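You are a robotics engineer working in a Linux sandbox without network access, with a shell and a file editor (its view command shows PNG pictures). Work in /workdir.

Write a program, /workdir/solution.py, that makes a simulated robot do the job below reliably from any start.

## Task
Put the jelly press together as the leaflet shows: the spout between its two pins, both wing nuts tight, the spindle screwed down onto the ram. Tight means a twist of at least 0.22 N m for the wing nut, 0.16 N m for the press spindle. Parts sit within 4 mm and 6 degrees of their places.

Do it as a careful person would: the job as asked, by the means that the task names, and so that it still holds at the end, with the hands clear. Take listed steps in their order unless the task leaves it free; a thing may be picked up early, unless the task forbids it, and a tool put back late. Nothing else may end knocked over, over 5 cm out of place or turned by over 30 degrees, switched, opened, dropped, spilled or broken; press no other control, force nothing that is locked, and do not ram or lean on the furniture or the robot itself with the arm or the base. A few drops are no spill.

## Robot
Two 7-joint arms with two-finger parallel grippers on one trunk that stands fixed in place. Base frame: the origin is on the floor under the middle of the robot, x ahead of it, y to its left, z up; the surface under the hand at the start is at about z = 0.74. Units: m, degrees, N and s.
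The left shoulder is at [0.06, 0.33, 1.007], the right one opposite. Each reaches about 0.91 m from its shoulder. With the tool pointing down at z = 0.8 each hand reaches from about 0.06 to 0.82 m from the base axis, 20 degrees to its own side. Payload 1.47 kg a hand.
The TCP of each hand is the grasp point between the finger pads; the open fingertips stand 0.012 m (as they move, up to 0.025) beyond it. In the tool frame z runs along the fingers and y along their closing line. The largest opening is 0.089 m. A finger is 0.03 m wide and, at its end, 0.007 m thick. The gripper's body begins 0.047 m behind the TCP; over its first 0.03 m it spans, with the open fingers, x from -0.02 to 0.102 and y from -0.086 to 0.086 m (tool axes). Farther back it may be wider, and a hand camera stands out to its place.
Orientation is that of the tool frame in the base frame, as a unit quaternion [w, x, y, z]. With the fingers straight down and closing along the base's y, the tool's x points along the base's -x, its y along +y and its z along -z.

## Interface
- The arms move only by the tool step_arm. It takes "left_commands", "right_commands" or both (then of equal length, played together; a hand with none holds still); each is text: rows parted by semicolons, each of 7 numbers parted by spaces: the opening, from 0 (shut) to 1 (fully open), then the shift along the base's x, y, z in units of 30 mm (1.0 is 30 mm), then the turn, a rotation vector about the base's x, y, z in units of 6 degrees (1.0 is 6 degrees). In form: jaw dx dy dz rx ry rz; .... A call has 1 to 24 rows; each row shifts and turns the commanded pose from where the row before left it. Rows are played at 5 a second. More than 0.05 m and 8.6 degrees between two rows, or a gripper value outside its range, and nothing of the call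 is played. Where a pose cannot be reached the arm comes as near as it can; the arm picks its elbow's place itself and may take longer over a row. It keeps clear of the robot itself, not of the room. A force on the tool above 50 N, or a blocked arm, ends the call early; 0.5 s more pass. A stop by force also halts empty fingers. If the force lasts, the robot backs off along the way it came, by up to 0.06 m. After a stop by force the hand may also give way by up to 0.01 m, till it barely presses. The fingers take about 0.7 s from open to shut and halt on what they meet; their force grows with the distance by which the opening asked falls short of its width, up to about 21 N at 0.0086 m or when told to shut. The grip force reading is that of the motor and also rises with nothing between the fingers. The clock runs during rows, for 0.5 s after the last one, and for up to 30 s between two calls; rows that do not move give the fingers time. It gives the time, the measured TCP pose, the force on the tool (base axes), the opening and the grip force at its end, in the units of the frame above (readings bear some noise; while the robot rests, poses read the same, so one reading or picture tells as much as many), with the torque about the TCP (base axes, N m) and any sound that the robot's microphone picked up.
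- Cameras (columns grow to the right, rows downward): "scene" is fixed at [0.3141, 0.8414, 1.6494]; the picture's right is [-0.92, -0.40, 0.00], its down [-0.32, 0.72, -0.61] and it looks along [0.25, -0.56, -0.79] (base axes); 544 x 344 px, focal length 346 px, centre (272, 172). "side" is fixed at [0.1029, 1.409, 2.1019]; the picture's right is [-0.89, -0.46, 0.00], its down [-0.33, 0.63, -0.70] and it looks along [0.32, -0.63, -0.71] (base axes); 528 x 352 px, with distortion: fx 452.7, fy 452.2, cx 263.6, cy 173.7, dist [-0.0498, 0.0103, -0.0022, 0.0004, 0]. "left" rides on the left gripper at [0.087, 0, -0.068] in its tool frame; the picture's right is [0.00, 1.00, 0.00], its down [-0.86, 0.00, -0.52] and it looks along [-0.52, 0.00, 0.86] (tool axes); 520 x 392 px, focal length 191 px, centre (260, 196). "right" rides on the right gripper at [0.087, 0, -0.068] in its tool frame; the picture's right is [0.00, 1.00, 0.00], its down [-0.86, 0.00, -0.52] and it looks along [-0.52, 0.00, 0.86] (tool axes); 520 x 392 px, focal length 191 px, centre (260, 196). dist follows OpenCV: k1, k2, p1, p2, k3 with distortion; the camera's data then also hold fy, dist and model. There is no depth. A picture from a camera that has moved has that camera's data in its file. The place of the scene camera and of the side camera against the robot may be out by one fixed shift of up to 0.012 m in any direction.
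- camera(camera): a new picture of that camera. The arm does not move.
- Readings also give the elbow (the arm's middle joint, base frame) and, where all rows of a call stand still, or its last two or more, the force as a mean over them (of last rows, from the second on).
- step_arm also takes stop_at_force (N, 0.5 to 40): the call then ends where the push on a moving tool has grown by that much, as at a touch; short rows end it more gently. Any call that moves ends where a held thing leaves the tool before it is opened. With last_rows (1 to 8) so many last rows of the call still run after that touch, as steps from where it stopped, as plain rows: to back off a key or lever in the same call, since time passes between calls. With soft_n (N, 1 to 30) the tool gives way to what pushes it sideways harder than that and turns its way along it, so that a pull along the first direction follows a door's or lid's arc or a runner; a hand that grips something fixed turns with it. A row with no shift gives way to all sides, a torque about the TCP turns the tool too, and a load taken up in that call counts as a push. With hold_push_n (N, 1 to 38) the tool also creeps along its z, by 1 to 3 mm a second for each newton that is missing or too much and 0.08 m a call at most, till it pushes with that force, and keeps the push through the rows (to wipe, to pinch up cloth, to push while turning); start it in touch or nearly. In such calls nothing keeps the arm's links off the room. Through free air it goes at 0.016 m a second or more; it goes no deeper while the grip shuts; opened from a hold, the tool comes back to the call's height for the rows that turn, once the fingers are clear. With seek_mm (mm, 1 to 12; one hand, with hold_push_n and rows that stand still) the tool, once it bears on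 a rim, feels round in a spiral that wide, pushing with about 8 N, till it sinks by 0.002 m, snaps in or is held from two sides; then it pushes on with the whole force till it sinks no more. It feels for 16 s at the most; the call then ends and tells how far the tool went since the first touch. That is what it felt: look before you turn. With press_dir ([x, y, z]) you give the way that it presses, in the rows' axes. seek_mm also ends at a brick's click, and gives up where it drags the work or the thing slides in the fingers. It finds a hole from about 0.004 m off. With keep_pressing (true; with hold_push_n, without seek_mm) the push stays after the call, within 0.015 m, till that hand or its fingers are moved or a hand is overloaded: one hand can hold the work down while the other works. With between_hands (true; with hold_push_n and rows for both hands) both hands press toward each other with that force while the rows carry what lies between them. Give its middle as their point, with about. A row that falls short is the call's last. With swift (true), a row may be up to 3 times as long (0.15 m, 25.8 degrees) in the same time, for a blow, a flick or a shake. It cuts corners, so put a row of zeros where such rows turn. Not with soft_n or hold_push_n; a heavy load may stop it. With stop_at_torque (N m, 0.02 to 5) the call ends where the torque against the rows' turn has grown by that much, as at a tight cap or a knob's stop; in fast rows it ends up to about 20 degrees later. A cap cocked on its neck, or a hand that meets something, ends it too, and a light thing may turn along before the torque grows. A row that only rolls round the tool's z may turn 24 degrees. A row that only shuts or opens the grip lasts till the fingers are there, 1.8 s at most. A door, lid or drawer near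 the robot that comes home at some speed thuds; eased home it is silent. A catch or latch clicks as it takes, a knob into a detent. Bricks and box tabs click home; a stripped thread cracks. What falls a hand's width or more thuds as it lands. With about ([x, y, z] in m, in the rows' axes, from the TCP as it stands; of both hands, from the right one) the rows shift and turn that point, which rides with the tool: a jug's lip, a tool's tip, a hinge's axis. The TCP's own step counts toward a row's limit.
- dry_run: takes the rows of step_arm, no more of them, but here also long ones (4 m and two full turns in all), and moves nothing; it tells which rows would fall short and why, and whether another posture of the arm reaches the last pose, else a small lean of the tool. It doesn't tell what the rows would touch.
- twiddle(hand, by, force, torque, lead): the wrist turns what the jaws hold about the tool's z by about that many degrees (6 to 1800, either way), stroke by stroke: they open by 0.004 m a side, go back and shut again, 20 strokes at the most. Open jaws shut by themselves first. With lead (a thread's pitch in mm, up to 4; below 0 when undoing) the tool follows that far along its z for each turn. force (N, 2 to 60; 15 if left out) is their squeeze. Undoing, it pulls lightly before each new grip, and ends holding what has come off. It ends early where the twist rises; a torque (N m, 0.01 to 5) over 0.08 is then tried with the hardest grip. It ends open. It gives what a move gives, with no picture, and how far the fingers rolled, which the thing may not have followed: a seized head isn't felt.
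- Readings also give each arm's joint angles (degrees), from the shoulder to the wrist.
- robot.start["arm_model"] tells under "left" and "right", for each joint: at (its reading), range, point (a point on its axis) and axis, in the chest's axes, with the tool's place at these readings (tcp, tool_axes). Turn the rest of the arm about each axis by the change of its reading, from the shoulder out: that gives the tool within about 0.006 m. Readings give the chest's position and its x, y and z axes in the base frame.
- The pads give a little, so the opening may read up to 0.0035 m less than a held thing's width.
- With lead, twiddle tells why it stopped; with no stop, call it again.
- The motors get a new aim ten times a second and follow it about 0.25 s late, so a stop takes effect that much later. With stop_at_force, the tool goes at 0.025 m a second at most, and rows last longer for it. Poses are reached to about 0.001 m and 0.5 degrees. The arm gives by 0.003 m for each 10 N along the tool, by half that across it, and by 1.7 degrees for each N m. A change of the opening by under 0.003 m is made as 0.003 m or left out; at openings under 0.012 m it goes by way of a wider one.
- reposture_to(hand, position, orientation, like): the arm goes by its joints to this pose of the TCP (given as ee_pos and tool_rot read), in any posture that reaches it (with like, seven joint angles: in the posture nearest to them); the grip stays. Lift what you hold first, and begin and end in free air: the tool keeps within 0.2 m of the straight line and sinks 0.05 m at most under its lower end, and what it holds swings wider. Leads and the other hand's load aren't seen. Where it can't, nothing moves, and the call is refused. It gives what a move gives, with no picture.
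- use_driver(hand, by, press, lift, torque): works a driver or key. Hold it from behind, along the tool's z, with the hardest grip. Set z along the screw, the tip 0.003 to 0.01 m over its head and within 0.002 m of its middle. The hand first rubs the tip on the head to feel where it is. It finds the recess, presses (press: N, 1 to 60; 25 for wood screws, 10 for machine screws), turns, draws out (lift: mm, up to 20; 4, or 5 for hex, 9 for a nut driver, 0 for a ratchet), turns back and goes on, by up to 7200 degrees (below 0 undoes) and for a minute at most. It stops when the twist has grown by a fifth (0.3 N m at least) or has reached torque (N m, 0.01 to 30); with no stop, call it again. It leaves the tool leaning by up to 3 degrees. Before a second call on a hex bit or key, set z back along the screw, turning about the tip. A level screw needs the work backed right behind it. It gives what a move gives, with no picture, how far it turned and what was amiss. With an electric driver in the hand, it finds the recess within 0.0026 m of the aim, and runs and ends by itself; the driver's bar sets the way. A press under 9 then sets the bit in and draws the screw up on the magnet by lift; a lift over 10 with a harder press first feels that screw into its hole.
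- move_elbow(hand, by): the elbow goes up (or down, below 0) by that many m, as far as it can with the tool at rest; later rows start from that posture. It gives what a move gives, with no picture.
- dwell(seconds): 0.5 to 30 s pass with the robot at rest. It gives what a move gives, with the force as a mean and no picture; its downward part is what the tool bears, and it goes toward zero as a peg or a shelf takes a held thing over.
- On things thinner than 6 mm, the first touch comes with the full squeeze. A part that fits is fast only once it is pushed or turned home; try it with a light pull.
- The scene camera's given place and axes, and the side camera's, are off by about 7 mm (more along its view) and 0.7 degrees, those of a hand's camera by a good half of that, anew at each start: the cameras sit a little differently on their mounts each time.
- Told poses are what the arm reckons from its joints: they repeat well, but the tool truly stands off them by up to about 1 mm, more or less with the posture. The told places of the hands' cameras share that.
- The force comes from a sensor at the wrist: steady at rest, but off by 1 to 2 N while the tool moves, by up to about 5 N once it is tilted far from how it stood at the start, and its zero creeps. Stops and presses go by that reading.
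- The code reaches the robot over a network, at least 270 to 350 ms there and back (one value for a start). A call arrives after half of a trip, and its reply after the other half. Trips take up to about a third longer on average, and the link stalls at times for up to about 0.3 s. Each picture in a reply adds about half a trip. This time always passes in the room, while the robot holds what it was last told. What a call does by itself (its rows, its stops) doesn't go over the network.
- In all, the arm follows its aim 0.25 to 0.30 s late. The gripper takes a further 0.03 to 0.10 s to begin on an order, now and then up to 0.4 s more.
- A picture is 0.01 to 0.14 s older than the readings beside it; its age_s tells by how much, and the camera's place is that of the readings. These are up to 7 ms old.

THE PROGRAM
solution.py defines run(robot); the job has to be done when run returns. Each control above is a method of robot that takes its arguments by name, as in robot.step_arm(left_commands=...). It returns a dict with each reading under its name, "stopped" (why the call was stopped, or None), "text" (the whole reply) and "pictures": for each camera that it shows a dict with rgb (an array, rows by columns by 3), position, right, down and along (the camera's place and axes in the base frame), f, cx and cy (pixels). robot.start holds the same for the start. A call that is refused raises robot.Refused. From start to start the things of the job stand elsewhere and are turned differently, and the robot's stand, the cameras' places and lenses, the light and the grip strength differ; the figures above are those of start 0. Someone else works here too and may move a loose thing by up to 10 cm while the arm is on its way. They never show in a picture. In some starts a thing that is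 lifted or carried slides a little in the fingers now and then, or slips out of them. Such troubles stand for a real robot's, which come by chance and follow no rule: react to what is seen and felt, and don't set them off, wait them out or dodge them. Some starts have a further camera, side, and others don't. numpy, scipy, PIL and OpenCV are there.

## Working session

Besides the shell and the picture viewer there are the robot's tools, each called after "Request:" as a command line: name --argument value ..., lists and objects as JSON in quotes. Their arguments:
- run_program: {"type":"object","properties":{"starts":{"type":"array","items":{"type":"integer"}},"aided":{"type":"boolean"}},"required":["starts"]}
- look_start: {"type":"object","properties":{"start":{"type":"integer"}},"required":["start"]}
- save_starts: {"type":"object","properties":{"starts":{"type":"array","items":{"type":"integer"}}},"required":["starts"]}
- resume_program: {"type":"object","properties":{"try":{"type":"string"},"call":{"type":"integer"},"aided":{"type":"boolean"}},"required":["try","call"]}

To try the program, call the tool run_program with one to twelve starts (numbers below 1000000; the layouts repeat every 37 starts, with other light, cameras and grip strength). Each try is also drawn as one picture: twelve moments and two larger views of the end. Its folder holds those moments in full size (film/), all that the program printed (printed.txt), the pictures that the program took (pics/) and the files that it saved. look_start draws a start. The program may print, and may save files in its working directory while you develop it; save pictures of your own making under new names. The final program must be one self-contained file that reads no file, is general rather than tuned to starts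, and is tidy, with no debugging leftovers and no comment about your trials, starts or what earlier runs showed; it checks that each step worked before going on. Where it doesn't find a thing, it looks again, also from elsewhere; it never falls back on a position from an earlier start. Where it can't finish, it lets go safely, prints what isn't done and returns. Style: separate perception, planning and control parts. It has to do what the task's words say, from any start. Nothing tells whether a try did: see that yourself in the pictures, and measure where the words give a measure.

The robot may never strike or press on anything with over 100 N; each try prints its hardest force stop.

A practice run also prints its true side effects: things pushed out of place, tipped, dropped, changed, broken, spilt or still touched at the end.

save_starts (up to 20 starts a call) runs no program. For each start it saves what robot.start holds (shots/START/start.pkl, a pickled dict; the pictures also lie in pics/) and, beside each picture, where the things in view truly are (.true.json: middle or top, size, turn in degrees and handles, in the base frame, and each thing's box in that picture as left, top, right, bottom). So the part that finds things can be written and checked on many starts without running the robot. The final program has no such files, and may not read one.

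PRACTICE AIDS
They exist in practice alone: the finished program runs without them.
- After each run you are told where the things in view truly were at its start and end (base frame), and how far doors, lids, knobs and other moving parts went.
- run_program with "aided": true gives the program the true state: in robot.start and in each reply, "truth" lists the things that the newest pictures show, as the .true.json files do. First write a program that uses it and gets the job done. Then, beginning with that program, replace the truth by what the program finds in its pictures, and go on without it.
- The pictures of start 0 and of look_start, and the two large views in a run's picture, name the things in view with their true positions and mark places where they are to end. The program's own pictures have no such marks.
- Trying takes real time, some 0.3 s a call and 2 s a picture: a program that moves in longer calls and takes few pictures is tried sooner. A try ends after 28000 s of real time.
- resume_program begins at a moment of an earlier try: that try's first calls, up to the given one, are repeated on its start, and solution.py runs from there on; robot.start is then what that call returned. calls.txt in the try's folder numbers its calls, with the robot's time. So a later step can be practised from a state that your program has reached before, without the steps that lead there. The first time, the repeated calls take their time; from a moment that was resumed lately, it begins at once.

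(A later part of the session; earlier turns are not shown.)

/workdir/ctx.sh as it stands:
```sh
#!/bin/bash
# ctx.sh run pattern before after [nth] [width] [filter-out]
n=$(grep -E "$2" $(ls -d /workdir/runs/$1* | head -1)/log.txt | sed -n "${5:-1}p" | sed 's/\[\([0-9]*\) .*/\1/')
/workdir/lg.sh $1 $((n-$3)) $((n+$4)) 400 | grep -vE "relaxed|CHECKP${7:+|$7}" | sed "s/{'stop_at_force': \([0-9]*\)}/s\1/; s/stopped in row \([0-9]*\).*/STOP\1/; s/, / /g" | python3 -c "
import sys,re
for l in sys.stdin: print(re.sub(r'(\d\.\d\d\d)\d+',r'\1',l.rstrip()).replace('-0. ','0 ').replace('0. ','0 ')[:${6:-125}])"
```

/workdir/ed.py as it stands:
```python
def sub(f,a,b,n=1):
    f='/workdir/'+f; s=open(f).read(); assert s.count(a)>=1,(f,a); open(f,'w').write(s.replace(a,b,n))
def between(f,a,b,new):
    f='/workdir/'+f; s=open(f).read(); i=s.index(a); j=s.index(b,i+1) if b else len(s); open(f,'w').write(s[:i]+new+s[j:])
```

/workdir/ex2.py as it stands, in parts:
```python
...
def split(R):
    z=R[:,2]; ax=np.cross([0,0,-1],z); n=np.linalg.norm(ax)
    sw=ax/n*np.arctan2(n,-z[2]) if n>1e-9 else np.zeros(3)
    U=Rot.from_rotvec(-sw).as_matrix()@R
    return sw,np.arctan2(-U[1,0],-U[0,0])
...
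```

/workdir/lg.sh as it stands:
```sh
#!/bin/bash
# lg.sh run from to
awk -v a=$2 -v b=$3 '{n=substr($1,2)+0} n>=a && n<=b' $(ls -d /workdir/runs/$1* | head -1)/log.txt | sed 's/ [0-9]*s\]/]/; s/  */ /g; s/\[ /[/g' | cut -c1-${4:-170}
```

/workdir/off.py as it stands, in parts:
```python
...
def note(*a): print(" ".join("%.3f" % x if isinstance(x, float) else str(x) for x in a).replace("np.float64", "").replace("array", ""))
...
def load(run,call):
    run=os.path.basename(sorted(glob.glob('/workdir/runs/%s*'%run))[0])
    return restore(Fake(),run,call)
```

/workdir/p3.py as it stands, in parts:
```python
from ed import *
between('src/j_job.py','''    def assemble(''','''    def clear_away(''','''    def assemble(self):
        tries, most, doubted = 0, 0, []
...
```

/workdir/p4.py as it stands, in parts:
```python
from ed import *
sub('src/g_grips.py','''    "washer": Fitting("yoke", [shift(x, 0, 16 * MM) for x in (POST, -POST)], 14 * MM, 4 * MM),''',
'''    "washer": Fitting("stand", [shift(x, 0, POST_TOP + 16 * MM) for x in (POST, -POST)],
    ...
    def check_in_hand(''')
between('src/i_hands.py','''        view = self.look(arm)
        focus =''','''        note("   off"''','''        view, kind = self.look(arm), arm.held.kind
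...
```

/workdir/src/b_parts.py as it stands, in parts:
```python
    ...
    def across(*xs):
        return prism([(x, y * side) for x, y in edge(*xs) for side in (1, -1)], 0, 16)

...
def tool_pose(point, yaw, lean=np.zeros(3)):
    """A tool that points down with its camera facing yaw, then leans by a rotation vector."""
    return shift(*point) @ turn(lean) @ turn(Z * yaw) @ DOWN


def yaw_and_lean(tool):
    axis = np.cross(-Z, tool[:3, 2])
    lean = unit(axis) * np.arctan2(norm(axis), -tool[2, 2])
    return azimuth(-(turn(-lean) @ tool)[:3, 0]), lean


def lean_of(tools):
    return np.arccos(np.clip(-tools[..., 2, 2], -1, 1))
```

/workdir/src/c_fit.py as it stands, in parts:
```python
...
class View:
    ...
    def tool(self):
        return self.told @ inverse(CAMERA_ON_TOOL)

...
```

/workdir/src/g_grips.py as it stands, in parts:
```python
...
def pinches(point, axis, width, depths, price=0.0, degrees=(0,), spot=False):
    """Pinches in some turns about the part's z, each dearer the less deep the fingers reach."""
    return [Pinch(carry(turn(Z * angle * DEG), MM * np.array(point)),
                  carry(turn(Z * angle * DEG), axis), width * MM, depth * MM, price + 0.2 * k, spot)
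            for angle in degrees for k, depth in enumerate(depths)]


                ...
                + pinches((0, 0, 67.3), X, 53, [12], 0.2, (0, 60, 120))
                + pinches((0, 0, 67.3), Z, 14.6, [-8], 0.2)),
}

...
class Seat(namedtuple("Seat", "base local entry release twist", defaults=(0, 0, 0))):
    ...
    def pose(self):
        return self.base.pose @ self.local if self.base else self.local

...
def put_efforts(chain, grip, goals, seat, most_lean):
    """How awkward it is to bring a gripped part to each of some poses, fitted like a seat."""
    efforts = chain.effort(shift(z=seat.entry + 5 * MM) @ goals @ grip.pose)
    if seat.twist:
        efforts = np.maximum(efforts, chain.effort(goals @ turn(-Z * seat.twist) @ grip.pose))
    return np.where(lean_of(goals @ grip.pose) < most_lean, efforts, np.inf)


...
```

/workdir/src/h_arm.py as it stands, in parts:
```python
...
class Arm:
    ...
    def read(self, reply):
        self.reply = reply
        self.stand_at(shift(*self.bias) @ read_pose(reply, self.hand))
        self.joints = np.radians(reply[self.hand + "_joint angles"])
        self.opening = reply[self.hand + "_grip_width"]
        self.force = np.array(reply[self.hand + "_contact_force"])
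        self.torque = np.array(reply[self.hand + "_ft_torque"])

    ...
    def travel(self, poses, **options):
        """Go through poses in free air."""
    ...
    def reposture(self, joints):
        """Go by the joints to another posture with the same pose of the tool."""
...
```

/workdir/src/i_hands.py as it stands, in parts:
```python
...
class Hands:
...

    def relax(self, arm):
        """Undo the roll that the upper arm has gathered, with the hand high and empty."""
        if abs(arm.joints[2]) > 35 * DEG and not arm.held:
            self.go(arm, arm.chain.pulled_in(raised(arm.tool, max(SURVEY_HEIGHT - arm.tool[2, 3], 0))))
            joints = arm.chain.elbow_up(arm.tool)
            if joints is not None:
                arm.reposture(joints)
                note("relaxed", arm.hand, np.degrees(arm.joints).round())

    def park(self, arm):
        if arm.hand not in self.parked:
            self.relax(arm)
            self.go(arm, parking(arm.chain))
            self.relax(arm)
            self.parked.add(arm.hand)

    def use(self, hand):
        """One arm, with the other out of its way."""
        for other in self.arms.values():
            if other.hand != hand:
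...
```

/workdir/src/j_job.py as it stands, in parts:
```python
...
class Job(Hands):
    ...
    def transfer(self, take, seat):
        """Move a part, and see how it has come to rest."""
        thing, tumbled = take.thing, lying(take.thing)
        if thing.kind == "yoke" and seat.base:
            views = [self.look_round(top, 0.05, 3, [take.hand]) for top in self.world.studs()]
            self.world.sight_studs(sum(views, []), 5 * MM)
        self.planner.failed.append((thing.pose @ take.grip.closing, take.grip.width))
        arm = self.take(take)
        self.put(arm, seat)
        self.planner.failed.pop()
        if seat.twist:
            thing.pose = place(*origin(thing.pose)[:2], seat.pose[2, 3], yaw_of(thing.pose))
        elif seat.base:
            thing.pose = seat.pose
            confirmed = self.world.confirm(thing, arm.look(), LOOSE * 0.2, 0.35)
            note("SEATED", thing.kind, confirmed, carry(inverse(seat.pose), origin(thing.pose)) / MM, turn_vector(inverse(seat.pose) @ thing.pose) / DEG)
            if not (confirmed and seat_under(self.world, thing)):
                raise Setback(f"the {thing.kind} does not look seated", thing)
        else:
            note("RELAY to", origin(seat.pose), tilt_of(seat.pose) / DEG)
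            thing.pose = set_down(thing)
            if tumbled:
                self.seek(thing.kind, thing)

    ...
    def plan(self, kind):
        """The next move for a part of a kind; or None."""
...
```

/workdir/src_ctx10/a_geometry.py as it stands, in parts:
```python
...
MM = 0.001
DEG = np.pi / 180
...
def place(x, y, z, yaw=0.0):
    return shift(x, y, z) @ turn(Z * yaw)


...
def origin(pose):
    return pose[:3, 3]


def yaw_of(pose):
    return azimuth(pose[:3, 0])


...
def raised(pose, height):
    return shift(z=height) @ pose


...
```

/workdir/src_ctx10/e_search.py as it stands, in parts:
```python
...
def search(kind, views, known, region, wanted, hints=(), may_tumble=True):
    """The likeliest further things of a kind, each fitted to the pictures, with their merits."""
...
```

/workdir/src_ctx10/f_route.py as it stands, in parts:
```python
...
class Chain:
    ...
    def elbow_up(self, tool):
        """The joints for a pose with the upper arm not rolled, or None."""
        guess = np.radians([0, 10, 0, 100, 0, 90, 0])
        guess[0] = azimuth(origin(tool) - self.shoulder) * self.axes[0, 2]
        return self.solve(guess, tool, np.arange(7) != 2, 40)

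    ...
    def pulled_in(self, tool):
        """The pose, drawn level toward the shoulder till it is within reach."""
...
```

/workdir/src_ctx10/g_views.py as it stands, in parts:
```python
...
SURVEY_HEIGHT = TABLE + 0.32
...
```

View /workdir/v/a.png

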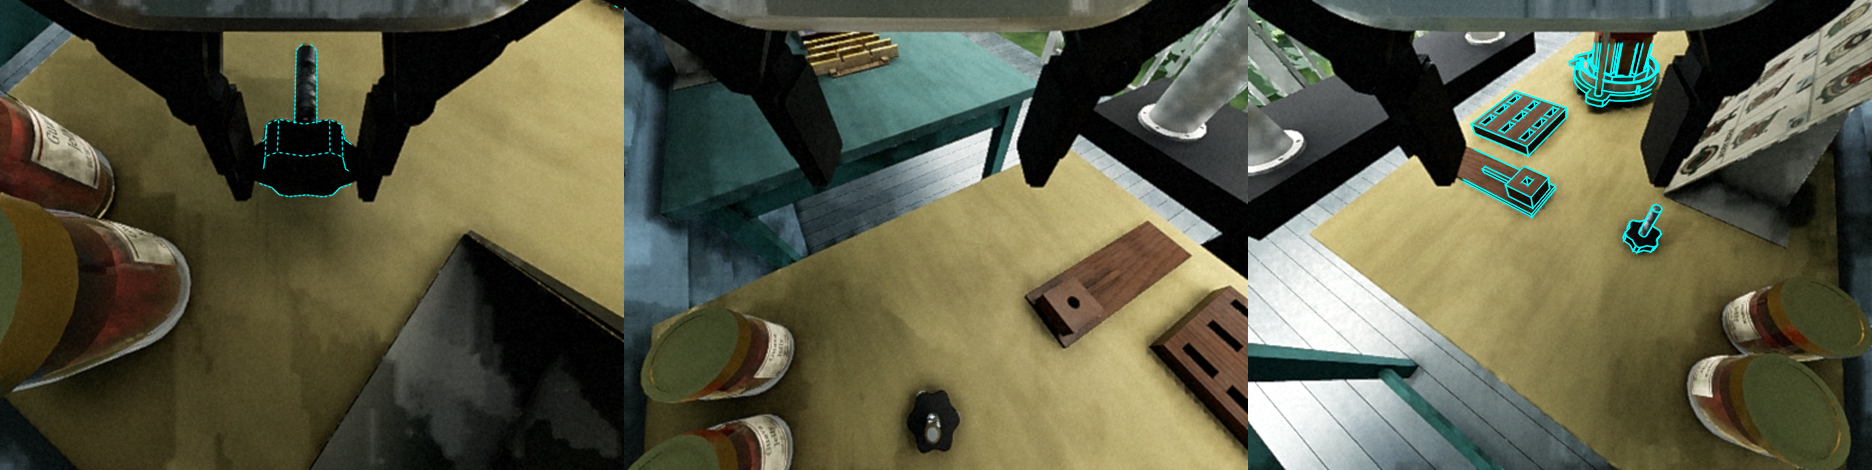

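```bash
cd /workdir && cat src/e_search.py
```

```text
# =============================================================================================
# Perception: searching for parts
# =============================================================================================

# How many there are of a kind; its paints; how many turns about its z leave it the same (0 if it
# is round); the turns in which it rests on a flat top; the least merit at which it is believed.
Kind = namedtuple("Kind", "count paints symmetry rests least")
UPRIGHT = np.zeros(3)
KINDS = {
    "stand": Kind(1, ("green",), 1, (UPRIGHT,), 0.25),
    "yoke": Kind(1, ("green",), 2, (UPRIGHT,), 0.25),
    "ring": Kind(1, ("grey", "black"), 9, (UPRIGHT,), 0.25),
    "rack": Kind(1, ("walnut",), 2, (UPRIGHT,), 0.25),
    "board": Kind(1, ("walnut",), 1, (UPRIGHT,), 0.25),
    "hoop": Kind(1, ("red",), 9, (UPRIGHT,), 0.25),
    "pan": Kind(1, ("white",), 1, (UPRIGHT,), 0.17),
    "stave": Kind(9, ("oak",), 2, (UPRIGHT, X * 90 * DEG, Y * 90 * DEG), 0.37),
    "ram": Kind(1, ("walnut", "oak"), 0, (UPRIGHT, X * 111 * DEG), 0.25),
    "spindle": Kind(1, ("black", "grey"), 6, (X * 90 * DEG,), 0.25),
    "washer": Kind(2, ("white", "grey"), 0, (UPRIGHT,), 0.45),
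    "nut": Kind(2, ("speck",), 2, (UPRIGHT, X * 98 * DEG), 0.36),
}
SPINDLE_SEAT = shift(95 * MM, 0, 11 * MM)     # in the frame of the board


def bears(thing):
    """Whether other things may lie on a thing."""
    return thing.kind in ("rack", "board") or (thing.fitted and thing.kind in ("stand", "pan", "ring"))


def resting(shape, vector):
    """The pose in which a turned body rests on z = 0 with its middle over the origin."""
    pose = turn(vector)
    x, y, _ = carry(pose, shape.middle)
    return shift(-x, -y, -carry(pose, shape.corners)[:, 2].min()) @ pose if norm(vector) else pose


def rests_of(thing):
    """The poses in which a thing rests on z = 0, each with the like side up that is nearest up."""
    count = KINDS[thing.kind].symmetry or 72
    return [max((resting(thing.shape, vector) @ turn(Z * 2 * np.pi * k / count)
                 for k in range(count)), key=lambda rest: rest[2, :3] @ thing.pose[2, :3])
            for vector in KINDS[thing.kind].rests]


def best_views(views, point, count):
    showing = [view for view in views if view.shows(point + 0.02 * np.array([X, Y, -X, -Y])).any()]
    return sorted(showing, key=lambda view: norm(view.eye - point))[:count]


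def evidence(views, images, masks, cells, levels, cell):
    """For a stack of level grids, the mean over the views of what they show at each cell."""
    sums = np.zeros((levels, *cells.shape[:2], 2), np.float32)
    for view, image, mask in zip(views, images, masks):
        pair = np.dstack([image, np.ones_like(image)]) * (mask == 0)[..., None]
        weight = (view.project(cells)[1] > 0.05) * (0.4 / norm(cells - view.eye)) ** 2
        weight = np.repeat(weight[..., None], 2, -1).astype(np.float32)
        lens = np.array([[view.focal, 0, view.centre[0]], [0, view.focal, view.centre[1]],
                         [0, 0, 1]]) @ view.pose[:3, :3].T
        for level in range(levels):
            plane = np.c_[cell * Y, cell * X, cells[0, 0] + level * cell * Z - view.eye]
            sums[level] += weight * cv2.warpPerspective(
                pair, lens @ plane, cells.shape[1::-1],
                flags=cv2.INTER_LINEAR | cv2.WARP_INVERSE_MAP)
    return sums[..., 0] / (sums[..., 1] + 0.3)


def probes_of(thing, cell):
    """Points just inside a thing's edges, which count for it, and beside it, which count against."""
    shape = thing.shape
    outward = unit(shape.edges.first + shape.edges.second)
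    inner, outer = (shape.edges.points + k * outward for k in (-0.6 * cell, 1.6 * cell))
    inner = carry(thing.pose, inner[shape.distance(inner) < 0.3 * MM])
    outer = carry(thing.pose, outer[shape.distance(outer) > cell])
    outer = outer[thing.entry(outer + 0.2 * Z, outer - 0.2 * Z) == 1]
    count = int(np.clip(shape.radius / MM * 1.5, 50, 200))
    inner, outer = (p[np.linspace(0, len(p) - 1, count).astype(int)] for p in (inner, outer))
    return np.vstack([inner, outer]), np.repeat([1, -0.7], count).astype(np.float32) / count


def likely_poses(kind, views, known, region):
    """Poses within a convex region at which the kind's paints fill its model, best first."""
    shape, (count, paints, symmetry, rests, _) = SHAPES[kind], KINDS[kind]
    cell = 4 * MM if shape.radius > 0.03 else 2.5 * MM
    cells = grid(region.min(0) - shape.radius - 0.04, region.max(0) + shape.radius + 0.04, cell)
    masked = [thing for thing in known if not bears(thing) or KINDS[thing.kind].paints[0] in paints]
    top = 0.02 + max(carry(resting(shape, vector), shape.corners)[:, 2].max() for vector in rests)
    images = (np.maximum(view.paint(paints), 0.3 * (kind != "nut") * (1 - view.paint(["table"])))
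              for view in views)
    volume = evidence(views, images, [view.covered(masked) | view.hand for view in views],
                      cells, int(top / cell) + 2, cell)
    inside = depth_inside(region, cells) > 0
    nearest = ndimage.distance_transform_edt((volume.max(0) < 0.35) | ~inside) * cell
    hollow = max(shape.distance(shape.middle[None])[0], 0)
    middles = np.argwhere(inside & (nearest < hollow + 3 * cell))
    if not len(middles):
        return []
    feet = cells[tuple(middles.T)]
    feet[:, 2] = ground_under(known, feet)
    strides = np.array(volume.strides)[[1, 2, 0]] // volume.itemsize
    starts = np.c_[middles, np.round((feet[:, 2] - TABLE) / cell)].astype(int) @ strides
    found = []
    for vector in rests:
        rest = resting(shape, vector)
        probes, weights = probes_of(Thing(kind, rest), cell)
        period = 2 * np.pi / (1 if norm(vector) else symmetry or np.inf)
        steps = max(1, int(np.ceil(period / min(20 * DEG, 1.6 * cell / shape.radius))))
        for k in range(steps):
            spin = turn(Z * period * k / steps)
            spots = np.round(carry(spin, probes) / cell).astype(int)
            spots[:, 2] = np.clip(spots[:, 2], 0, len(volume) - 1)
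            scores = sum(weight * volume.take(starts + offset, mode="clip")
                         for weight, offset in zip(weights, spots @ strides))
            for _ in range(count + 6):
                i = scores.argmax()
                if scores[i] < 0.08:
                    break
                found.append((scores[i], shift(*feet[i]) @ spin @ rest))
                scores[np.abs(middles - middles[i]).max(1) * cell < 0.016] = 0
    return [pose for _, pose in sorted(found, key=lambda pair: -pair[0])]


@lru_cache(maxsize=None)
def all_turns(kind, step=15 * DEG):
    """Rotations that cover every way in which a part may have come to lie."""
    turns, period = [], 2 * np.pi / (KINDS[kind].symmetry or np.inf)
    most_tilt = np.pi if norm(KINDS[kind].rests[-1]) else np.pi / 2
    for tilt in np.arange(0, most_tilt + step / 2, step):
        bearings, rolls = (max(1, round(arc / step)) for arc in (2 * np.pi * np.sin(tilt), period))
        turns += [turn(heading(2 * np.pi * i / bearings) * tilt) @ turn(Z * period * k / rolls)
                  for i in range(bearings) for k in range(rolls)]
    return np.array(turns)


def edge_maps(view, pixels, size, hidden, bins):
    """For some directions, how strong an edge runs across each near some pixels of a size."""
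    smooth = cv2.GaussianBlur(view.rgb, (0, 0), max(0.6, 0.25 * size))
    light = (0.15 + smooth.mean(-1, keepdims=True)) * 4 / max(1, 0.4 * size)
    dx, dy = (cv2.Sobel(smooth, cv2.CV_32F, k, 1 - k) / light for k in (1, 0))
    angles = np.arange(bins, dtype=np.float32) * np.float32(np.pi / bins)
    across = np.array([norm(np.cos(angle) * dx + np.sin(angle) * dy) for angle in angles])
    strength = np.maximum(across - np.roll(across, bins // 2, 0), 0) ** 2
    strength = np.where(hidden, np.float32(0.15), strength / (strength + np.float32(0.06)))
    return np.array([view.sample(cv2.GaussianBlur(each, (0, 0), 0.6 * size), pixels)
                     for each in strength])


def tumbled_poses(kind, views, known, centre, count, half=16, reach=8, bins=8):
    """Poses near a centre, turned any way, at which the model's edges best meet the pictures'."""
    shape, turns = SHAPES[kind], all_turns(kind)
    cell, side = shape.radius / (half - 2), 2 * half + 1
    some = np.linspace(0, len(shape.edges.points) - 1, 400).astype(int)
    edges = Edges(*(column[some] for column in shape.edges))
    points, along, first, second = (
        (vectors @ turns[:, :3, :3].transpose(0, 2, 1)).astype(np.float32)
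        for vectors in (edges.points - shape.middle, *edges[1:4]))
    offsets = box(*[range(-reach, reach + 1)] * 3) / MM
    offsets = cell * offsets[norm(offsets) < reach]
    scores = np.zeros((len(turns), len(offsets)), np.float32)
    for view in views:
        middle, slopes = view.project(centre)[0], view.slopes(centre[None])[0]
        size = cell * np.linalg.norm(slopes, 2)
        facing = [np.sum(n * (view.eye - centre - points), -1) > 0 for n in (first, second)]
        shown = np.nonzero((facing[0] != facing[1]) | (facing[0] & edges.sharp))
        spots = (view.project(centre + points[shown])[0] - middle) / size
        spots = np.clip(spots.round().astype(int) + half, 0, side - 1)
        way = along[shown] @ slopes.T
        way = np.round(np.arctan2(way[:, 0], -way[:, 1]) * bins / np.pi).astype(int) % bins
        templates = sparse.csr_matrix(
            (1 / np.bincount(shown[0])[shown[0]], (shown[0], (way * side + spots[:, 0]) * side + spots[:, 1])),
            (len(turns), bins * side ** 2), np.float32)
        span = (-half - reach, -half - reach), (half + reach + 1, half + reach + 1)
        before = [thing for thing in known if not bears(thing)
                  and norm(thing.middle - view.eye) < norm(centre - view.eye) - shape.radius]
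        maps = edge_maps(view, middle + size * grid(*span, 1)[..., :2], size,
                         view.covered(before) | view.hand, bins)
        windows = np.lib.stride_tricks.sliding_window_view(maps, (2 * reach + 1,) * 2, (1, 2))
        shifts = np.round(offsets @ slopes.T / size).astype(int) + reach
        scores += (templates @ windows.reshape(bins * side ** 2, -1))[:, shifts @ (2 * reach + 1, 1)]
    poses = []
    for i in np.argsort(-scores.max(1))[:20 * count]:
        pose = shift(*centre + offsets[scores[i].argmax()]) @ turns[i] @ shift(*-shape.middle)
        if len(poses) < count and all(apart(pose, other)[1] > 20 * DEG for other in poses):
            poses.append(pose)
    return poses


def paint_share(thing, views, others):
    """The share of the thing's expected surface that shows its paints."""
    faces, normals = (column[:300] for column in thing.shape.faces)
    points, normals = carry(thing.pose, faces), normals @ thing.pose[:3, :3].T
    marks = [np.zeros(3)]
    for view in views:
        front = points[np.sum(unit(view.eye - points) * normals, 1) > 0.3]
        shown = front[view.shows(front, [other for other in others if other is not thing])]
        marks.append(view.paint(KINDS[thing.kind].paints, view.project(shown)[0]))
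    return np.concatenate(marks).mean()


def exposure(thing, views, others):
    """The largest share of a thing that any one of the views would show."""
    points = carry(thing.pose, thing.shape.faces.points[:60])
    others = [other for other in others if other is not thing]
    return max((view.shows(points, others).mean() for view in views
                if norm(view.eye - thing.middle) < 0.35 + 6 * thing.shape.radius), default=0)


def merit(thing, views, others):
    return edge_support(thing, views, others)[0] * np.sqrt(paint_share(thing, views, others))


def pin_marks(stand, views, others):
    """How much the places of the stand's pins stand out from its plate in some pictures."""
    pins, marks = prism(PINS, 34, 39), [np.zeros(1)]
    points = np.array([carry(stand.pose @ turn(Z * angle * DEG), pins) for angle in (0, 6, -6)])
    for view in views:
        on, left, right = view.sample(view.rgb, view.project(points)[0], cv2.INTER_CUBIC)
        mark = np.minimum(norm(on - left), norm(on - right)) / (0.15 + (left + right).mean(-1) / 2)
        marks.append((mark / (mark + 0.3))[view.shows(points, others).all(0)])
    return np.concatenate(marks).mean()


def lying(thing):
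    return tilt_of(thing.pose) > 5 * DEG


def freedom(thing):
    """How a loose thing may be moved in a fit to pictures from several sides."""
    if lying(thing):
        return LOOSE
    return (FLAT if KINDS[thing.kind].symmetry else ROUND) + UPWARD * (thing.pose[2, 3] > TABLE + MM)


def hovering(thing, others):
    """How far a thing is believed to be over what lies under it."""
    cloud = thing.cloud[::max(1, len(thing.shape.cloud) // 600)]
    near = [other for other in others if other is not thing and other.kind != "clutter"
            and norm(other.middle - thing.middle) < other.shape.radius + thing.shape.radius + 0.2]
    starts, ends = cloud + 4 * MM * Z, cloud * (1, 1, 0) + (TABLE - 0.01) * Z
    shares = np.min([np.ones(len(cloud))] + [other.entry(starts, ends) for other in near], 0)
    gaps = np.minimum(shares * (starts - ends)[:, 2] - 4 * MM, cloud[:, 2] - TABLE)
    return gaps[shares > 0].min(initial=1)


def settle(thing, others):
    """Bring a tumbled thing into a rest that it is close to, and down on what is under it."""
    for rest in rests_of(thing):
        up = thing.pose[:3, :3] @ rest[2, :3]
        if up[2] > np.cos(min(2.5 * MM / thing.shape.radius, 6 * DEG)):
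            thing.pose = turned_about(thing.middle, np.cross(up, Z)) @ thing.pose
    gap = hovering(thing, others)
    if abs(gap) < 3.5 * MM:
        thing.pose = raised(thing.pose, -gap)


def set_down(thing):
    """The pose on the table into which a thing falls that is let go close to one of its rests."""
    rest = max(rests_of(thing), key=lambda rest: rest[2, :3] @ thing.pose[2, :3])
    return place(*thing.middle[:2], TABLE, yaw_of(thing.pose @ inverse(rest))) @ rest


def overlap(first, second):
    if norm(first.middle - second.middle) > first.shape.radius + second.shape.radius:
        return False
    points = carry(inverse(second.pose) @ first.pose, first.shape.faces.points[:60])
    near, share = (-1.5 * MM, 0.08) if bears(second) or second.fitted else (1.5 * MM, 0.25)
    return np.mean(second.shape.distance(points) < near) > share


def best_fit(rivals, views, others, spread=None, reaches=(4, 2.8, 2, 1.4, 1, 1)):
    """Of some rival beliefs, each fitted to the pictures, the one with most merit; and that."""
    for rival in rivals:
        fit([rival], [freedom(rival) if spread is None else spread], views, others, reaches)
    return max(((rival, merit(rival, views, others)) for rival in rivals), key=lambda pair: pair[1])


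def polish(thing, views, others):
    """Refit a thing from nearby poses for as long as that helps; tell its merit."""
    symmetry, extent = KINDS[thing.kind].symmetry, norm(thing.shape.corners[:, :2]).max()
    slide, swing = min(0.012, extent / 4), min(0.012 / extent, 15 * DEG)
    moves = [shift(*way * slide) for way in (X, -X, Y, -Y)]
    if thing.shape.high[0] > 2 * thing.shape.high[1]:
        moves += [shift(2.2 * slide), shift(-2.2 * slide)]
    moves += [turn(Z * angle) for angle in (swing, -swing, np.pi)[:(0, 3, 2)[min(symmetry, 2)]]]
    views, others = best_views(views, thing.middle, 6), [o for o in others if o is not thing]
    best, tried = -1, [np.eye(4)]
    for _ in range(1 if lying(thing) else 4):
        rival, value = best_fit([thing.moved(thing.pose @ move) for move in tried], views, others,
                                reaches=(2.8, 2, 1.4, 1, 1))
        if value < best + 0.01:
            break
        best, thing.pose, tried = value, rival.pose, moves
    return best


def identify(rivals, views, others, may_tumble):
    """What best explains the pictures round some rival beliefs, and its merit."""
    kind, least = rivals[0].kind, KINDS[rivals[0].kind].least
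    views = best_views(views, rivals[0].middle, 6)
    best, value = best_fit(rivals, views, others)
    if 0.5 * least < value < 0.55:
        value = polish(best, views, others)
    if may_tumble and views and (lying(best) or value < least + 0.15):
        centre = best.middle if value > least else rivals[0].middle
        tumbled = [Thing(kind, pose) for pose in tumbled_poses(kind, views[:4], others, centre, 3)]
        other, more = best_fit(tumbled, views, others, LOOSE / 2, (2.8, 2.8, 2, 2, 1.4, 1.4, 1, 1))
        if more > value + 0.02 and abs(hovering(other, others)) < 6 * MM:
            best, value = other, more
    settle(best, others)
    return best, value * min(1, exposure(best, views, others) / 0.6) ** 2


def search(kind, views, known, region, wanted, hints=(), may_tumble=True):
    """The likeliest further things of a kind, each fitted to the pictures, with their merits."""
    shape, least, found = SHAPES[kind], KINDS[kind].least, []
    poses = [*hints] + [board.pose @ SPINDLE_SEAT @ turn(Z * k * 30 * DEG) for board in known
                        for k in (0, 1) if (board.kind, kind) == ("board", "spindle")]
    poses += likely_poses(kind, views, known, region)
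    distinct = (9 if KINDS[kind].symmetry == 9 else 25) * DEG
    for _ in range(wanted + len(hints) + (10 if shape.radius < 0.03 else 6)):
        if not poses or sum(value > least + 0.1 for _, value in found) >= wanted:
            break
        middle = carry(poses[0], shape.middle)
        near = [norm(carry(pose, shape.middle) - middle) < 0.02 for pose in poses]
        rivals = []
        for pose in itertools.compress(poses, near):
            if len(rivals) < 5 and all(apart(pose, other.pose)[1] > distinct for other in rivals):
                rivals.append(Thing(kind, pose))
        others = known + [thing for thing, value in found if value > least]
        best, value = identify(rivals, views, others, may_tumble)
        poses = [pose for pose, gone in zip(poses, near)
                 if not gone and not (value > least and overlap(Thing(kind, pose), best))]
        twins = [pair for pair in found if pair[1] < value and overlap(best, pair[0])]
        if not any(overlap(best, other) for other in others if other not in dict(twins)):
            found = [pair for pair in found if pair not in twins] + [(best, value)]
    return sorted(found, key=lambda pair: -pair[1])
```

```bash
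cd /workdir && ./ctx.sh 041_start355 "slipped out" 6 1 1 150 "confirm"; echo; ./ctx.sh 041_start364 "slipped out" 6 14 1 150 "confirm"; echo; ./lg.sh 041_start348 955 983 150 | grep -v "CHECKP\|confirm"
```

```text
[895] . l 3x[0 0.5 -3.7 -0.3 -0.2 0.1] p [460.6 85.3 794.9] F [-0.3 1.9 -0.4] T [-0.27 -0.05 -0.01] w25.5 g0
[896] . l 6x[-0.3 0 -17.3 0.5 -0.1 0.1] s4 p [460.4 85.4 777.6] F [-0.7 1.5 -0.3] T [-0.22 -0.1 -0.01] w25.5 g0
[897] . l 3x[0 0 0 0 0 0.] p [460.3 85.4 777.6] F [-0.7 1.5 0.0] T [-0.21 -0.1 -0.01] w4.0 g26
[898] . l 9x[0 0 30 0 0 0.] s8 p [459.8 85.8 808.2] F [-0.7 1.5 -0.6] T [-0.2 -0.11 -0.01] w4.0 g26
[899] inhand nut 0.640 0.640 [0 0 0.] [0 0 -0.]
[900] . l 22x[100.4 114.6 187.5 0 0 87.1] p [460 85.5 953. ] F [-0.6 1.6 -0.1] T [-0.21 -0.07 -0.02] w0.0 g22 STOP8
[900] LOST the nut slipped out of the fingers
[901] . l 12x[0.1 -20 -111.9 0 0.2 -29.4] p [459.7 65.2 841.6] F [-1.0 1.7 -0.2] T [-0.23 -0.14 -0.01] w88.7 g0

[420] . l 3x[0.4 -1.2 -4.8 0 -0.1 0 ] p [804.3 777.4 869.9] F [-0.5 -1.1 1.2] T [0.06 0.06 0.14] w52.8 g0
[421] . l 10x[0.1 0 -35.4 0 -0.1 -0.1] s4 p [804.3 777.4 834.7] F [-0.4 -0.9 1.0] T [0.05 0.06 0.12] w52.8 g0
[422] . l 3x[0 0 0 0 0 0.] p [804.3 777.5 834.8] F [-0.6 -0.9 1.3] T [0.04 0.05 0.15] w32.4 g28
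[423] . l 9x[0 0 30 0 0 0.] s8 p [804.5 777.3 865. ] F [-0.4 -1.0 -0.4] T [0.06 0.06 0.14] w32.4 g28
[424] inhand ram 0.730 0.740 [-0.1 0.1 0 ] [0 -0.1 -0.1]
[425] . l 13x[-175.3 -150.8 85. -1.2 -0.3 -39.8] p [672.2 661.5 950.7] F [0.0 -0.8 1.0] T [0.04 0.09 0.13] w0.0 g23 STOP11
[425] LOST the ram slipped out of the fingers
[426] . l 8x[0 0 109.7 0 0 0 ] p [671.7 662. 1060.5] F [-0.4 -0.6 1.0] T [0.04 0.06 0.13] w0.0 g22
[427] . l 2x[0.5 -0.5 -0.1 0 -0.1 0 ] s10 p [672.5 660.9 1060.5] F [-0.5 -0.5 1.1] T [0.02 0.05 0.11] w0.0 g22
[428] . l reposture_to {'position': [0.672 0.660 1.060] 'orientation': [0.002 0.929 -0.004 0.369] 'like': [-32.967 19.010 0.0 92.621 39.161 36.879 -58
[429] . l 17x[-18. -0.8 -80.6 -21.3 43.4 55.1] p [654.7 659.9 979.3] F [-0.2 -0.1 0.4] T [0.02 -0.05 0.01] w88.8 g0
[431] . l 16x[-3.6 5.2 -0.1 -0.1 0 95. ] p [650.7 665.3 980.2] F [-0.1 -0.3 0.2] T [0.05 -0.03 0.0] w88.8 g0
[433] . l 22x[12.2 -22.3 0 0 0.2 -155.5] p [663.2 642.5 979.3] F [-0.1 -0.1 0.4] T [0.02 -0.04 0.01] w88.8 g0
[434] . l 10x[4.5 -7.9 0.6 -0.1 0.1 -59.5] p [667.8 634.2 980.8] F [-0.3 -0.2 0.2] T [0.03 -0.07 0.0] w88.8 g0
[435] found ram [((0.62) ([0.75  0.672 0.788]) 0) ((0.02) ([0.679 0.663 0.788]) 0)]
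[435] TAKE left ram [0.75 0.672 0.788] tilt 0 lean 20 width 0.031 opening 0.053
[436] . l 13x[79.6 36.9 0 -7.5 -22.5 73.4] p [746.9 671.7 980.2] F [-0.7 -0.6 0.4] T [0.08 -0.09 0.06] w52.8 g0
[438] . l 3x[1.1 -0.8 0 -0.2 -0.1 0.2] p [747.8 670.6 980.5] F [-0.3 -0.5 0.7] T [0.06 -0.03 0.06] w52.8 g0
[439] . l 7x[0.2 0.3 -106.7 0.3 0.1 0.1] s10 p [748.5 670.4 873.7] F [-0.5 -0.4 0.8] T [0.05 -0.05 0.06] w52.8 g0

[955] . r 3x[-0.1 -0.8 0. 0.1 -0.1 0.2] p [617.4 137.6 1014.2] F [-1.7, 1.0, -1.5] T [-0.05, -0.14, -0.18] w54.0 g28 
[956] . r 6x[0.3 -0.3 -16.3 0.1 0.5 0.2] {'stop_at_force': 4} p [617.2 136.4 997.1] F [-1.6, 0.9, -1.6] T [-0.02, -0.11, -0.16] w54.0 g28 
[957] inhand spindle 0.540 0.550 [0. -0. -0.] [-0. 0. -0.] 
[957] off [0.808 0.454 6.411] [-0.312 -0.138 -0.25 ]
[958] . r 3x[0.4 1. 0.7 -0.2 -0.2 0.2] {'stop_at_force': 4} p [617.9 137.7 998.1] F [-1.6, 1.1, -1.6] T [-0.05, -0.13, -0.16] w54.0 g28 
[959] . r 16x[0. 0. -14. 0. 0. 0.] {'stop_at_force': 3} p [618. 137.5 997.1] F [-1.5, 1.0, -0.2] T [0.01, -0.14, -0.18] w54.0 g28 stopped in row 5 (ri
[959] LEFT 6.407
[960] . r 3x[0. 0. 0. 0. 0. 0.] {'hold_push_n': 6, 'seek_mm': 4, 'press_dir': [-0.0, -0.0, -1.0]} p [615.4 143. 990.5] F [-1.8, 1.2, 0.4] T [0.06, -0.
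[961] . r 14x[0. 0. 0. 0. 0. -45.] {'hold_push_n': 4, 'press_dir': [-0.0, -0.0, -1.0], 'about': [-0.008338059603411496, 0.01913295349161992, -0.072023
[962] . r 8x[0. 0. 6. 0. 0. 0.] {'stop_at_force': 7} p [604.6 143.4 989.7] F [0.0, 1.6, 0.9] T [0.05, -0.14, -0.22] w54.0 g27 stopped in row 3 (right 
[963] . r 3x[0. 0. 0. 0. 0. 0.] p [604.4 143.2 989.9] F [-1.5, 0.0, -0.2] T [0.03, -0.15, -0.2] w62.8 g0 
[964] . r 11x[0. 0. 69.1 0. 0. 0. ] p [604.7 142.6 1058.9] F [-1.4, 0.0, -0.2] T [0.03, -0.14, -0.2] w62.8 g0 
[965] . r 22x[-265.6 -602. 20.8 -73.4 -47.2 117.5] p [337.7 -459. 1079.4] F [-0.8, 0.4, -0.5] T [-0.03, -0.14, -0.02] w62.8 g0 
[966] . r 4x[-38.5 -90.7 0.3 -7.2 1.7 21.4] p [300.2 -549.7 1080.1] F [-0.8, 0.8, 0.0] T [-0.1, -0.12, 0.0] w62.8 g0 
[967] . r 2x[-1. 0. -0.4 -0. 0.1 -0.1] {'stop_at_force': 10} p [299.2 -549.8 1080.1] F [-0.9, 0.8, 0.1] T [-0.1, -0.15, 0.0] w62.8 g0 
[968] . r 3x[0. 0. 0. 0. 0. 0.] p [299.2 -549.9 1080.1] F [-0.9, 0.8, 0.1] T [-0.1, -0.15, 0.0] w62.8 g0 
[969] . r 2x[0. 0.1 0. 0. 0. 0. ] {'stop_at_force': 10} p [299.2 -549.9 1080.1] F [-1.0, 0.9, 0.1] T [-0.12, -0.15, 0.0] w62.8 g0 
[970] . r reposture_to {'position': [0.2992, -0.5499, 1.0801], 'orientation': [0.0, 0.906, 0.423, 0.0], 'like': [-42.50534894354481, -29.6136944871067
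[970] relaxed right [-40. -30. -2. 126. -1. 84. -92.]
[970] TAKE left spindle [0.614 0.163 0.956] tilt 0 lean 0 width 0.052 opening 0.074
[971] . l 17x[313.2 -387.6 0. -0.2 0. 26.7] p [614.7 161.9 1080.2] F [-0.2, -0.1, 0.1] T [0.0, -0.02, 0.03] w74.4 g0 
[973] . l 4x[-2.7 -4.2 0. 0.1 -0. 10.7] p [611.7 158.7 1080.5] F [0.1, 0.1, -0.3] T [-0.03, 0.04, 0.02] w74.4 g0 
[974] . l 4x[0.3 -1. -57.9 0. 0. -0.2] {'stop_at_force': 10} p [612. 157.5 1022.4] F [0.1, -0.1, 0.2] T [0.01, 0.02, 0.02] w74.4 g0 
[976] . l 5x[-2.5 -1.1 -5.6 -0.1 -0.1 -11.2] p [610. 156.2 1017.3] F [0.0, 0.1, 0.0] T [-0.02, 0.02, 0.03] w74.4 g0 
[977] . l 6x[-0.5 0.2 -18.9 -0. -0.1 -0.2] {'stop_at_force': 4} p [609.4 156.8 997.9] F [-0.1, 0.2, 0.4] T [-0.03, -0.01, 0.02] w74.4 g0 
[978] . l 3x[0. 0. 0. 0. 0. 0.] p [609.2 156.3 998.2] F [-0.2, -0.1, 0.3] T [-0.01, 0.0, 0.03] w48.4 g27 
[979] . l 9x[0. 0. 30. 0. 0. 0.] {'stop_at_force': 8} p [609.2 156.3 998.2] F [-0.6, 0.1, 0.2] T [-0.01, 0.01, 0.03] w48.4 g28 stopped in row 3 (left 
[980] . l 3x[0. 0. 0. 0. 0. 0.] {'stop_at_force': 20} p [609.2 156.3 998.2] F [-0.3, 0.1, 0.2] T [-0.02, 0.02, 0.02] w48.4 g27 
[981] . l 3x[0. 0. 0. 0. 0. 0.] p [609.2 156.3 998.2] F [-0.1, 0.1, 0.1] T [-0.01, 0.01, 0.03] w74.8 g0 
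[982] . l 5x[0. 0. 22.4 0. 0. 0. ] p [609.2 156.3 1021.1] F [-0.2, -0.3, -0.1] T [0.05, -0.01, 0.04] w74.8 g0 
[982] LOST the spindle was not gripped well
[983] . l 8x[10.2 -17.4 18.4 -0. 0.4 -35.5] p [619.4 139.1 1039.7] F [0.0, 0.1, 0.1] T [-0.01, 0.02, 0.02] w88.8 g0 
```

```bash
cd /workdir && for r in runs/03[6-9]* runs/04*; do [ -f $r/log.txt ] && python3 - $r <<'E'
import sys,re
r=sys.argv[1]; L=open(r+'/log.txt').read().split('\n')
for i,l in enumerate(L):
    if 'slipped out' in l:
        j=max(k for k in range(i) if 'TAKE' in L[k]) if any('TAKE' in x for x in L[:i]) else 0
        p=re.search(r' p \[(.*?)\]',L[i-1]); 
        lift=[k for k in range(j,i) if "30. " in L[k] and "'stop_at_force': 8" in L[k]]
        n=lambda k:int(re.match(r'\[(\d+)',L[k]).group(1))
        print(r[5:], l.split('LOST')[1][:16], 'calls after lift', n(i)-n(lift[-1]) if lift else None, 'from', re.search(r'\[([^\]]*)\] tilt',L[j]).group(1), 'at', p and p.group(1))
E
done
```

```text
036_start229  the stave slipp calls after lift None from  0.704 -0.125  0.788 at  495.8 -210.3  938.2
036_start229  the stave slipp calls after lift None from  0.503 -0.208  0.788 at  496.6 -166.8  980.5
036_start229  the washer slip calls after lift None from  0.466 -0.107  0.758 at 592.  176.5 984.1
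038_start270  the stave slipp calls after lift 2 from  0.446 -0.236  0.788 at  445.7 -235.4  959.9
038_start270  the nut slipped calls after lift 2 from  0.364 -0.236  0.751 at  379.7 -142.2  996. 
038_start270  the nut slipped calls after lift 2 from  0.367 -0.229  0.751 at  409.5 -155.8  997.1
038_start270  the nut slipped calls after lift 0 from  0.397 -0.19   0.751 at  395.3 -190.   806.7
038_start276  the spindle sli calls after lift 13 from  0.696 -0.089  0.764 at 632.2 109.5 991.4
038_start282  the stave slipp calls after lift 2 from  0.619 -0.247  0.745 at  610.4 -359.1  890.4
039_start307  the nut slipped calls after lift 5 from  0.362 -0.25   0.747 at  356.6 -250.5  823.8
039_start307  the nut slipped calls after lift 0 from  0.362 -0.249  0.747 at  361.6 -248.6  797. 
040_start338  the pan slipped calls after lift 6 from 0.433 0.606 0.75  at 653.1 222.6 986.2
040_start338  the pan slipped calls after lift 4 from 0.592 0.243 0.789 at  652.1  288.7 1000.3
040_start338  the pan slipped calls after lift 2 from 0.604 0.266 0.786 at 707.7 273.  980.5
040_start338  the pan slipped calls after lift 2 from 0.661 0.261 0.786 at 492.3 302.1 991.4
040_start338  the pan slipped calls after lift 2 from 0.517 0.258 0.782 at 464.7 347.7 944.9
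040_start338  the pan slipped calls after lift 2 from 0.49  0.276 0.785 at  604.2  283.8 1029.2
041_start355  the nut slipped calls after lift 2 from 0.46  0.085 0.751 at 460.   85.5 953. 
041_start361  the spindle sli calls after lift 2 from  0.79  -0.164  0.764 at  680.3 -246.3  893.3
041_start364  the ram slipped calls after lift 2 from 0.809 0.781 0.788 at 672.2 661.5 950.7
```

```bash
cd /workdir && cp -r src src_ctx11 && python - <<'E'
from ed import *
sub('src/g_grips.py','''                + pinches((0, 0, 67.3), Z, 14.6, [-8], 0.2)),''','''                + pinches((0, 0, 67.3), Z, 14.6, [-8], 0.2)
                + pinches((0, 0, 42), X, 11.6, [8], 0.4, range(0, 180, 30))),''')
sub('src/g_grips.py','''    return np.where(lean_of(goals @ grip.pose) < most_lean, efforts, np.inf)''','''    tools = goals @ grip.pose
    return np.where((lean_of(tools) < most_lean) & (abs(tools[:, 2, 1]) < 0.45), efforts, np.inf)''')
sub('src/g_grips.py','''    """How awkward it is to bring a gripped part to each of some poses, fitted like a seat."""''','''    """How awkward it is to bring a gripped part to each of some poses, fitted like a seat.

    A part is never let go with one finger under it.
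    """''')
between('src/i_hands.py','    def relax(self, arm):','    def park(','''    def relax(self, arm):
        """Set an empty hand upright and undo the roll that the upper arm has gathered."""
        if not arm.held and lean_of(arm.tool) > 30 * DEG:
            upright = tool_pose(origin(arm.tool), yaw_and_lean(arm.tool)[0])
            routes = (self.route(arm, arm.chain.pulled_in(raised(upright, height)))
                      for height in (0.04, 0.08, 0.14, 0.2))
            for route in itertools.islice(filter(None, routes), 1):
                arm.travel(route.across)
        if not arm.held and abs(arm.joints[2]) > 35 * DEG:
            high = raised(arm.tool, max(SURVEY_HEIGHT - arm.tool[2, 3], 0))
            route = self.route(arm, arm.chain.pulled_in(high))
            if route:
                arm.travel(route.across)
                joints = arm.chain.elbow_up(arm.tool)
                if joints is not None:
                    arm.reposture(joints)
                    note("relaxed", arm.hand, np.degrees(arm.joints).round())

''')
sub('src/j_job.py','''            thing.pose = place(*origin(thing.pose)[:2], seat.pose[2, 3], yaw_of(thing.pose))
''','''            off = np.clip(origin(thing.pose) - origin(seat.pose), -2 * MM, 2 * MM) * (1, 1, 0)
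            thing.pose = place(*origin(seat.pose) + off, yaw_of(thing.pose))
''')
E
cat t27.py; cat > q6.py <<'E'
exec(open('/workdir/off.py').read())
job=load('041_start342',814)
arm=job.arms['left']
upright = tool_pose(origin(arm.tool), yaw_and_lean(arm.tool)[0])
for h in (0.04,0.08,0.14,0.2):
    r=job.route(arm,arm.chain.pulled_in(raised(upright,h))); print(h, r and (len(r.across),origin(r.across[-1]),np.degrees(r.joints).round()))
job=load('041_start361',830)
job.relax=lambda arm:None
t=time.time(); p=job.plan('spindle'); print(time.time()-t)
take,seat=p; print(take.hand,take.grip.width,lean_of(take.thing.pose@take.grip.closing)/DEG,origin(seat.pose),lean_of(seat.pose@take.grip.pose)/DEG)
E
OMP_NUM_THREADS=1 python q6.py
```

```text
"""offline planner dry run on the survey bed"""
from sv2 import *
import dev
S=pickle.load(open('shots/0/start.pkl','rb'))
class R: start=S
def desc(tag,take,seat): 
    th=take.thing; return '[%s %s %s w%.0f/%.0f lean%.0f,%.0f%s%s]'%(tag,th.kind[:3],take.hand[0],take.grip.width*1e3,take.opening*1e3,lean_of(th.pose@take.grip.closing)/DEG,lean_of(seat.pose@take.grip.pose)/DEG,' tilt%.0f'%(tilt_of(seat.pose)/DEG) if tilt_of(seat.pose)>0.05 else '',' lev' if apart(take.grip.pose,take.grip.closing)[1]>0.01 else '')
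for n in (list(map(int,sys.argv[2:])) or range(37))[int(sys.argv[1])::2]:
    H=Job(R()); W=H.world; W.outline=world(bed(n),cks(bed(n))[0])[0].outline
    W.things=[Thing(k,p,Shape(s,6*MM) if s else None) for k,p,s in pickle.load(open('/tmp/w%d.pkl'%n,'rb'))]
    W.things=[t for t in W.things if t.kind!='clutter' or t.shape.high[2]>TABLE+0.05]
    for a in H.arms.values():
        side=np.sign(a.chain.shoulder[1]); r=H.route(a,tool_pose((0.3, side * 0.55, SURVEY_HEIGHT + 0.02), side * 130 * DEG)); a.joints=r.joints; a.tool=a.chain.forward(r.joints)[0]
    H.relax=lambda a: None
    for a in H.arms.values(): a.joints=a.chain.elbow_up(a.tool)
    relays=0; out=[]; t0=time.time()
    if W.missing('washer'): W.things.append(Thing('washer',W.every('board')[0].pose@shift(0.0055,0,0.016)))
    for kind in ORDER[1:]:
        for k in range(len(W.every(kind))):
            for tries in range(4):
                plan=H.plan(kind)
                if not plan or tries==3:
                    out.append('FAIL %s %d'%(kind,k)); pickle.dump([(t.kind,t.pose,t.fitted,t.shape.solids if t.kind=='clutter' else None) for t in W.things],open('/tmp/f%d%s.pkl'%(n,kind),'wb')); th=W.loose(kind)[0]; th.pose=H.planner.next_seat(kind)[0].pose; th.fitted=True; break
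                take,seat=plan; th=take.thing
                if lying(th) or (not seat.base and tries) or seat.base and lean_of(seat.pose@take.grip.pose)>0.05: out.append(desc('put' if seat.base else 'relay',take,seat))
                if not seat.base: relays+=1
                th.pose=seat.pose
                if seat.base: th.fitted=True; break
                th.pose=set_down(th)
    print(n,'R%d'%relays,' '.join(out),'%.0fs'%(time.time()-t0),flush=True)
0.04 None
0.08 None
0.14 None
0.2 None
0.7440104484558105Traceback (most recent call last):
  File "/workdir/q6.py", line 10, in <module>
    take,seat=p; print(take.hand,take.grip.width,lean_of(take.thing.pose@take.grip.closing)/DEG,origin(seat.pose),lean_of(seat.pose@take.grip.pose)/DEG)
    ^^^^^^^^^
TypeError: cannot unpack non-iterable NoneType object
```

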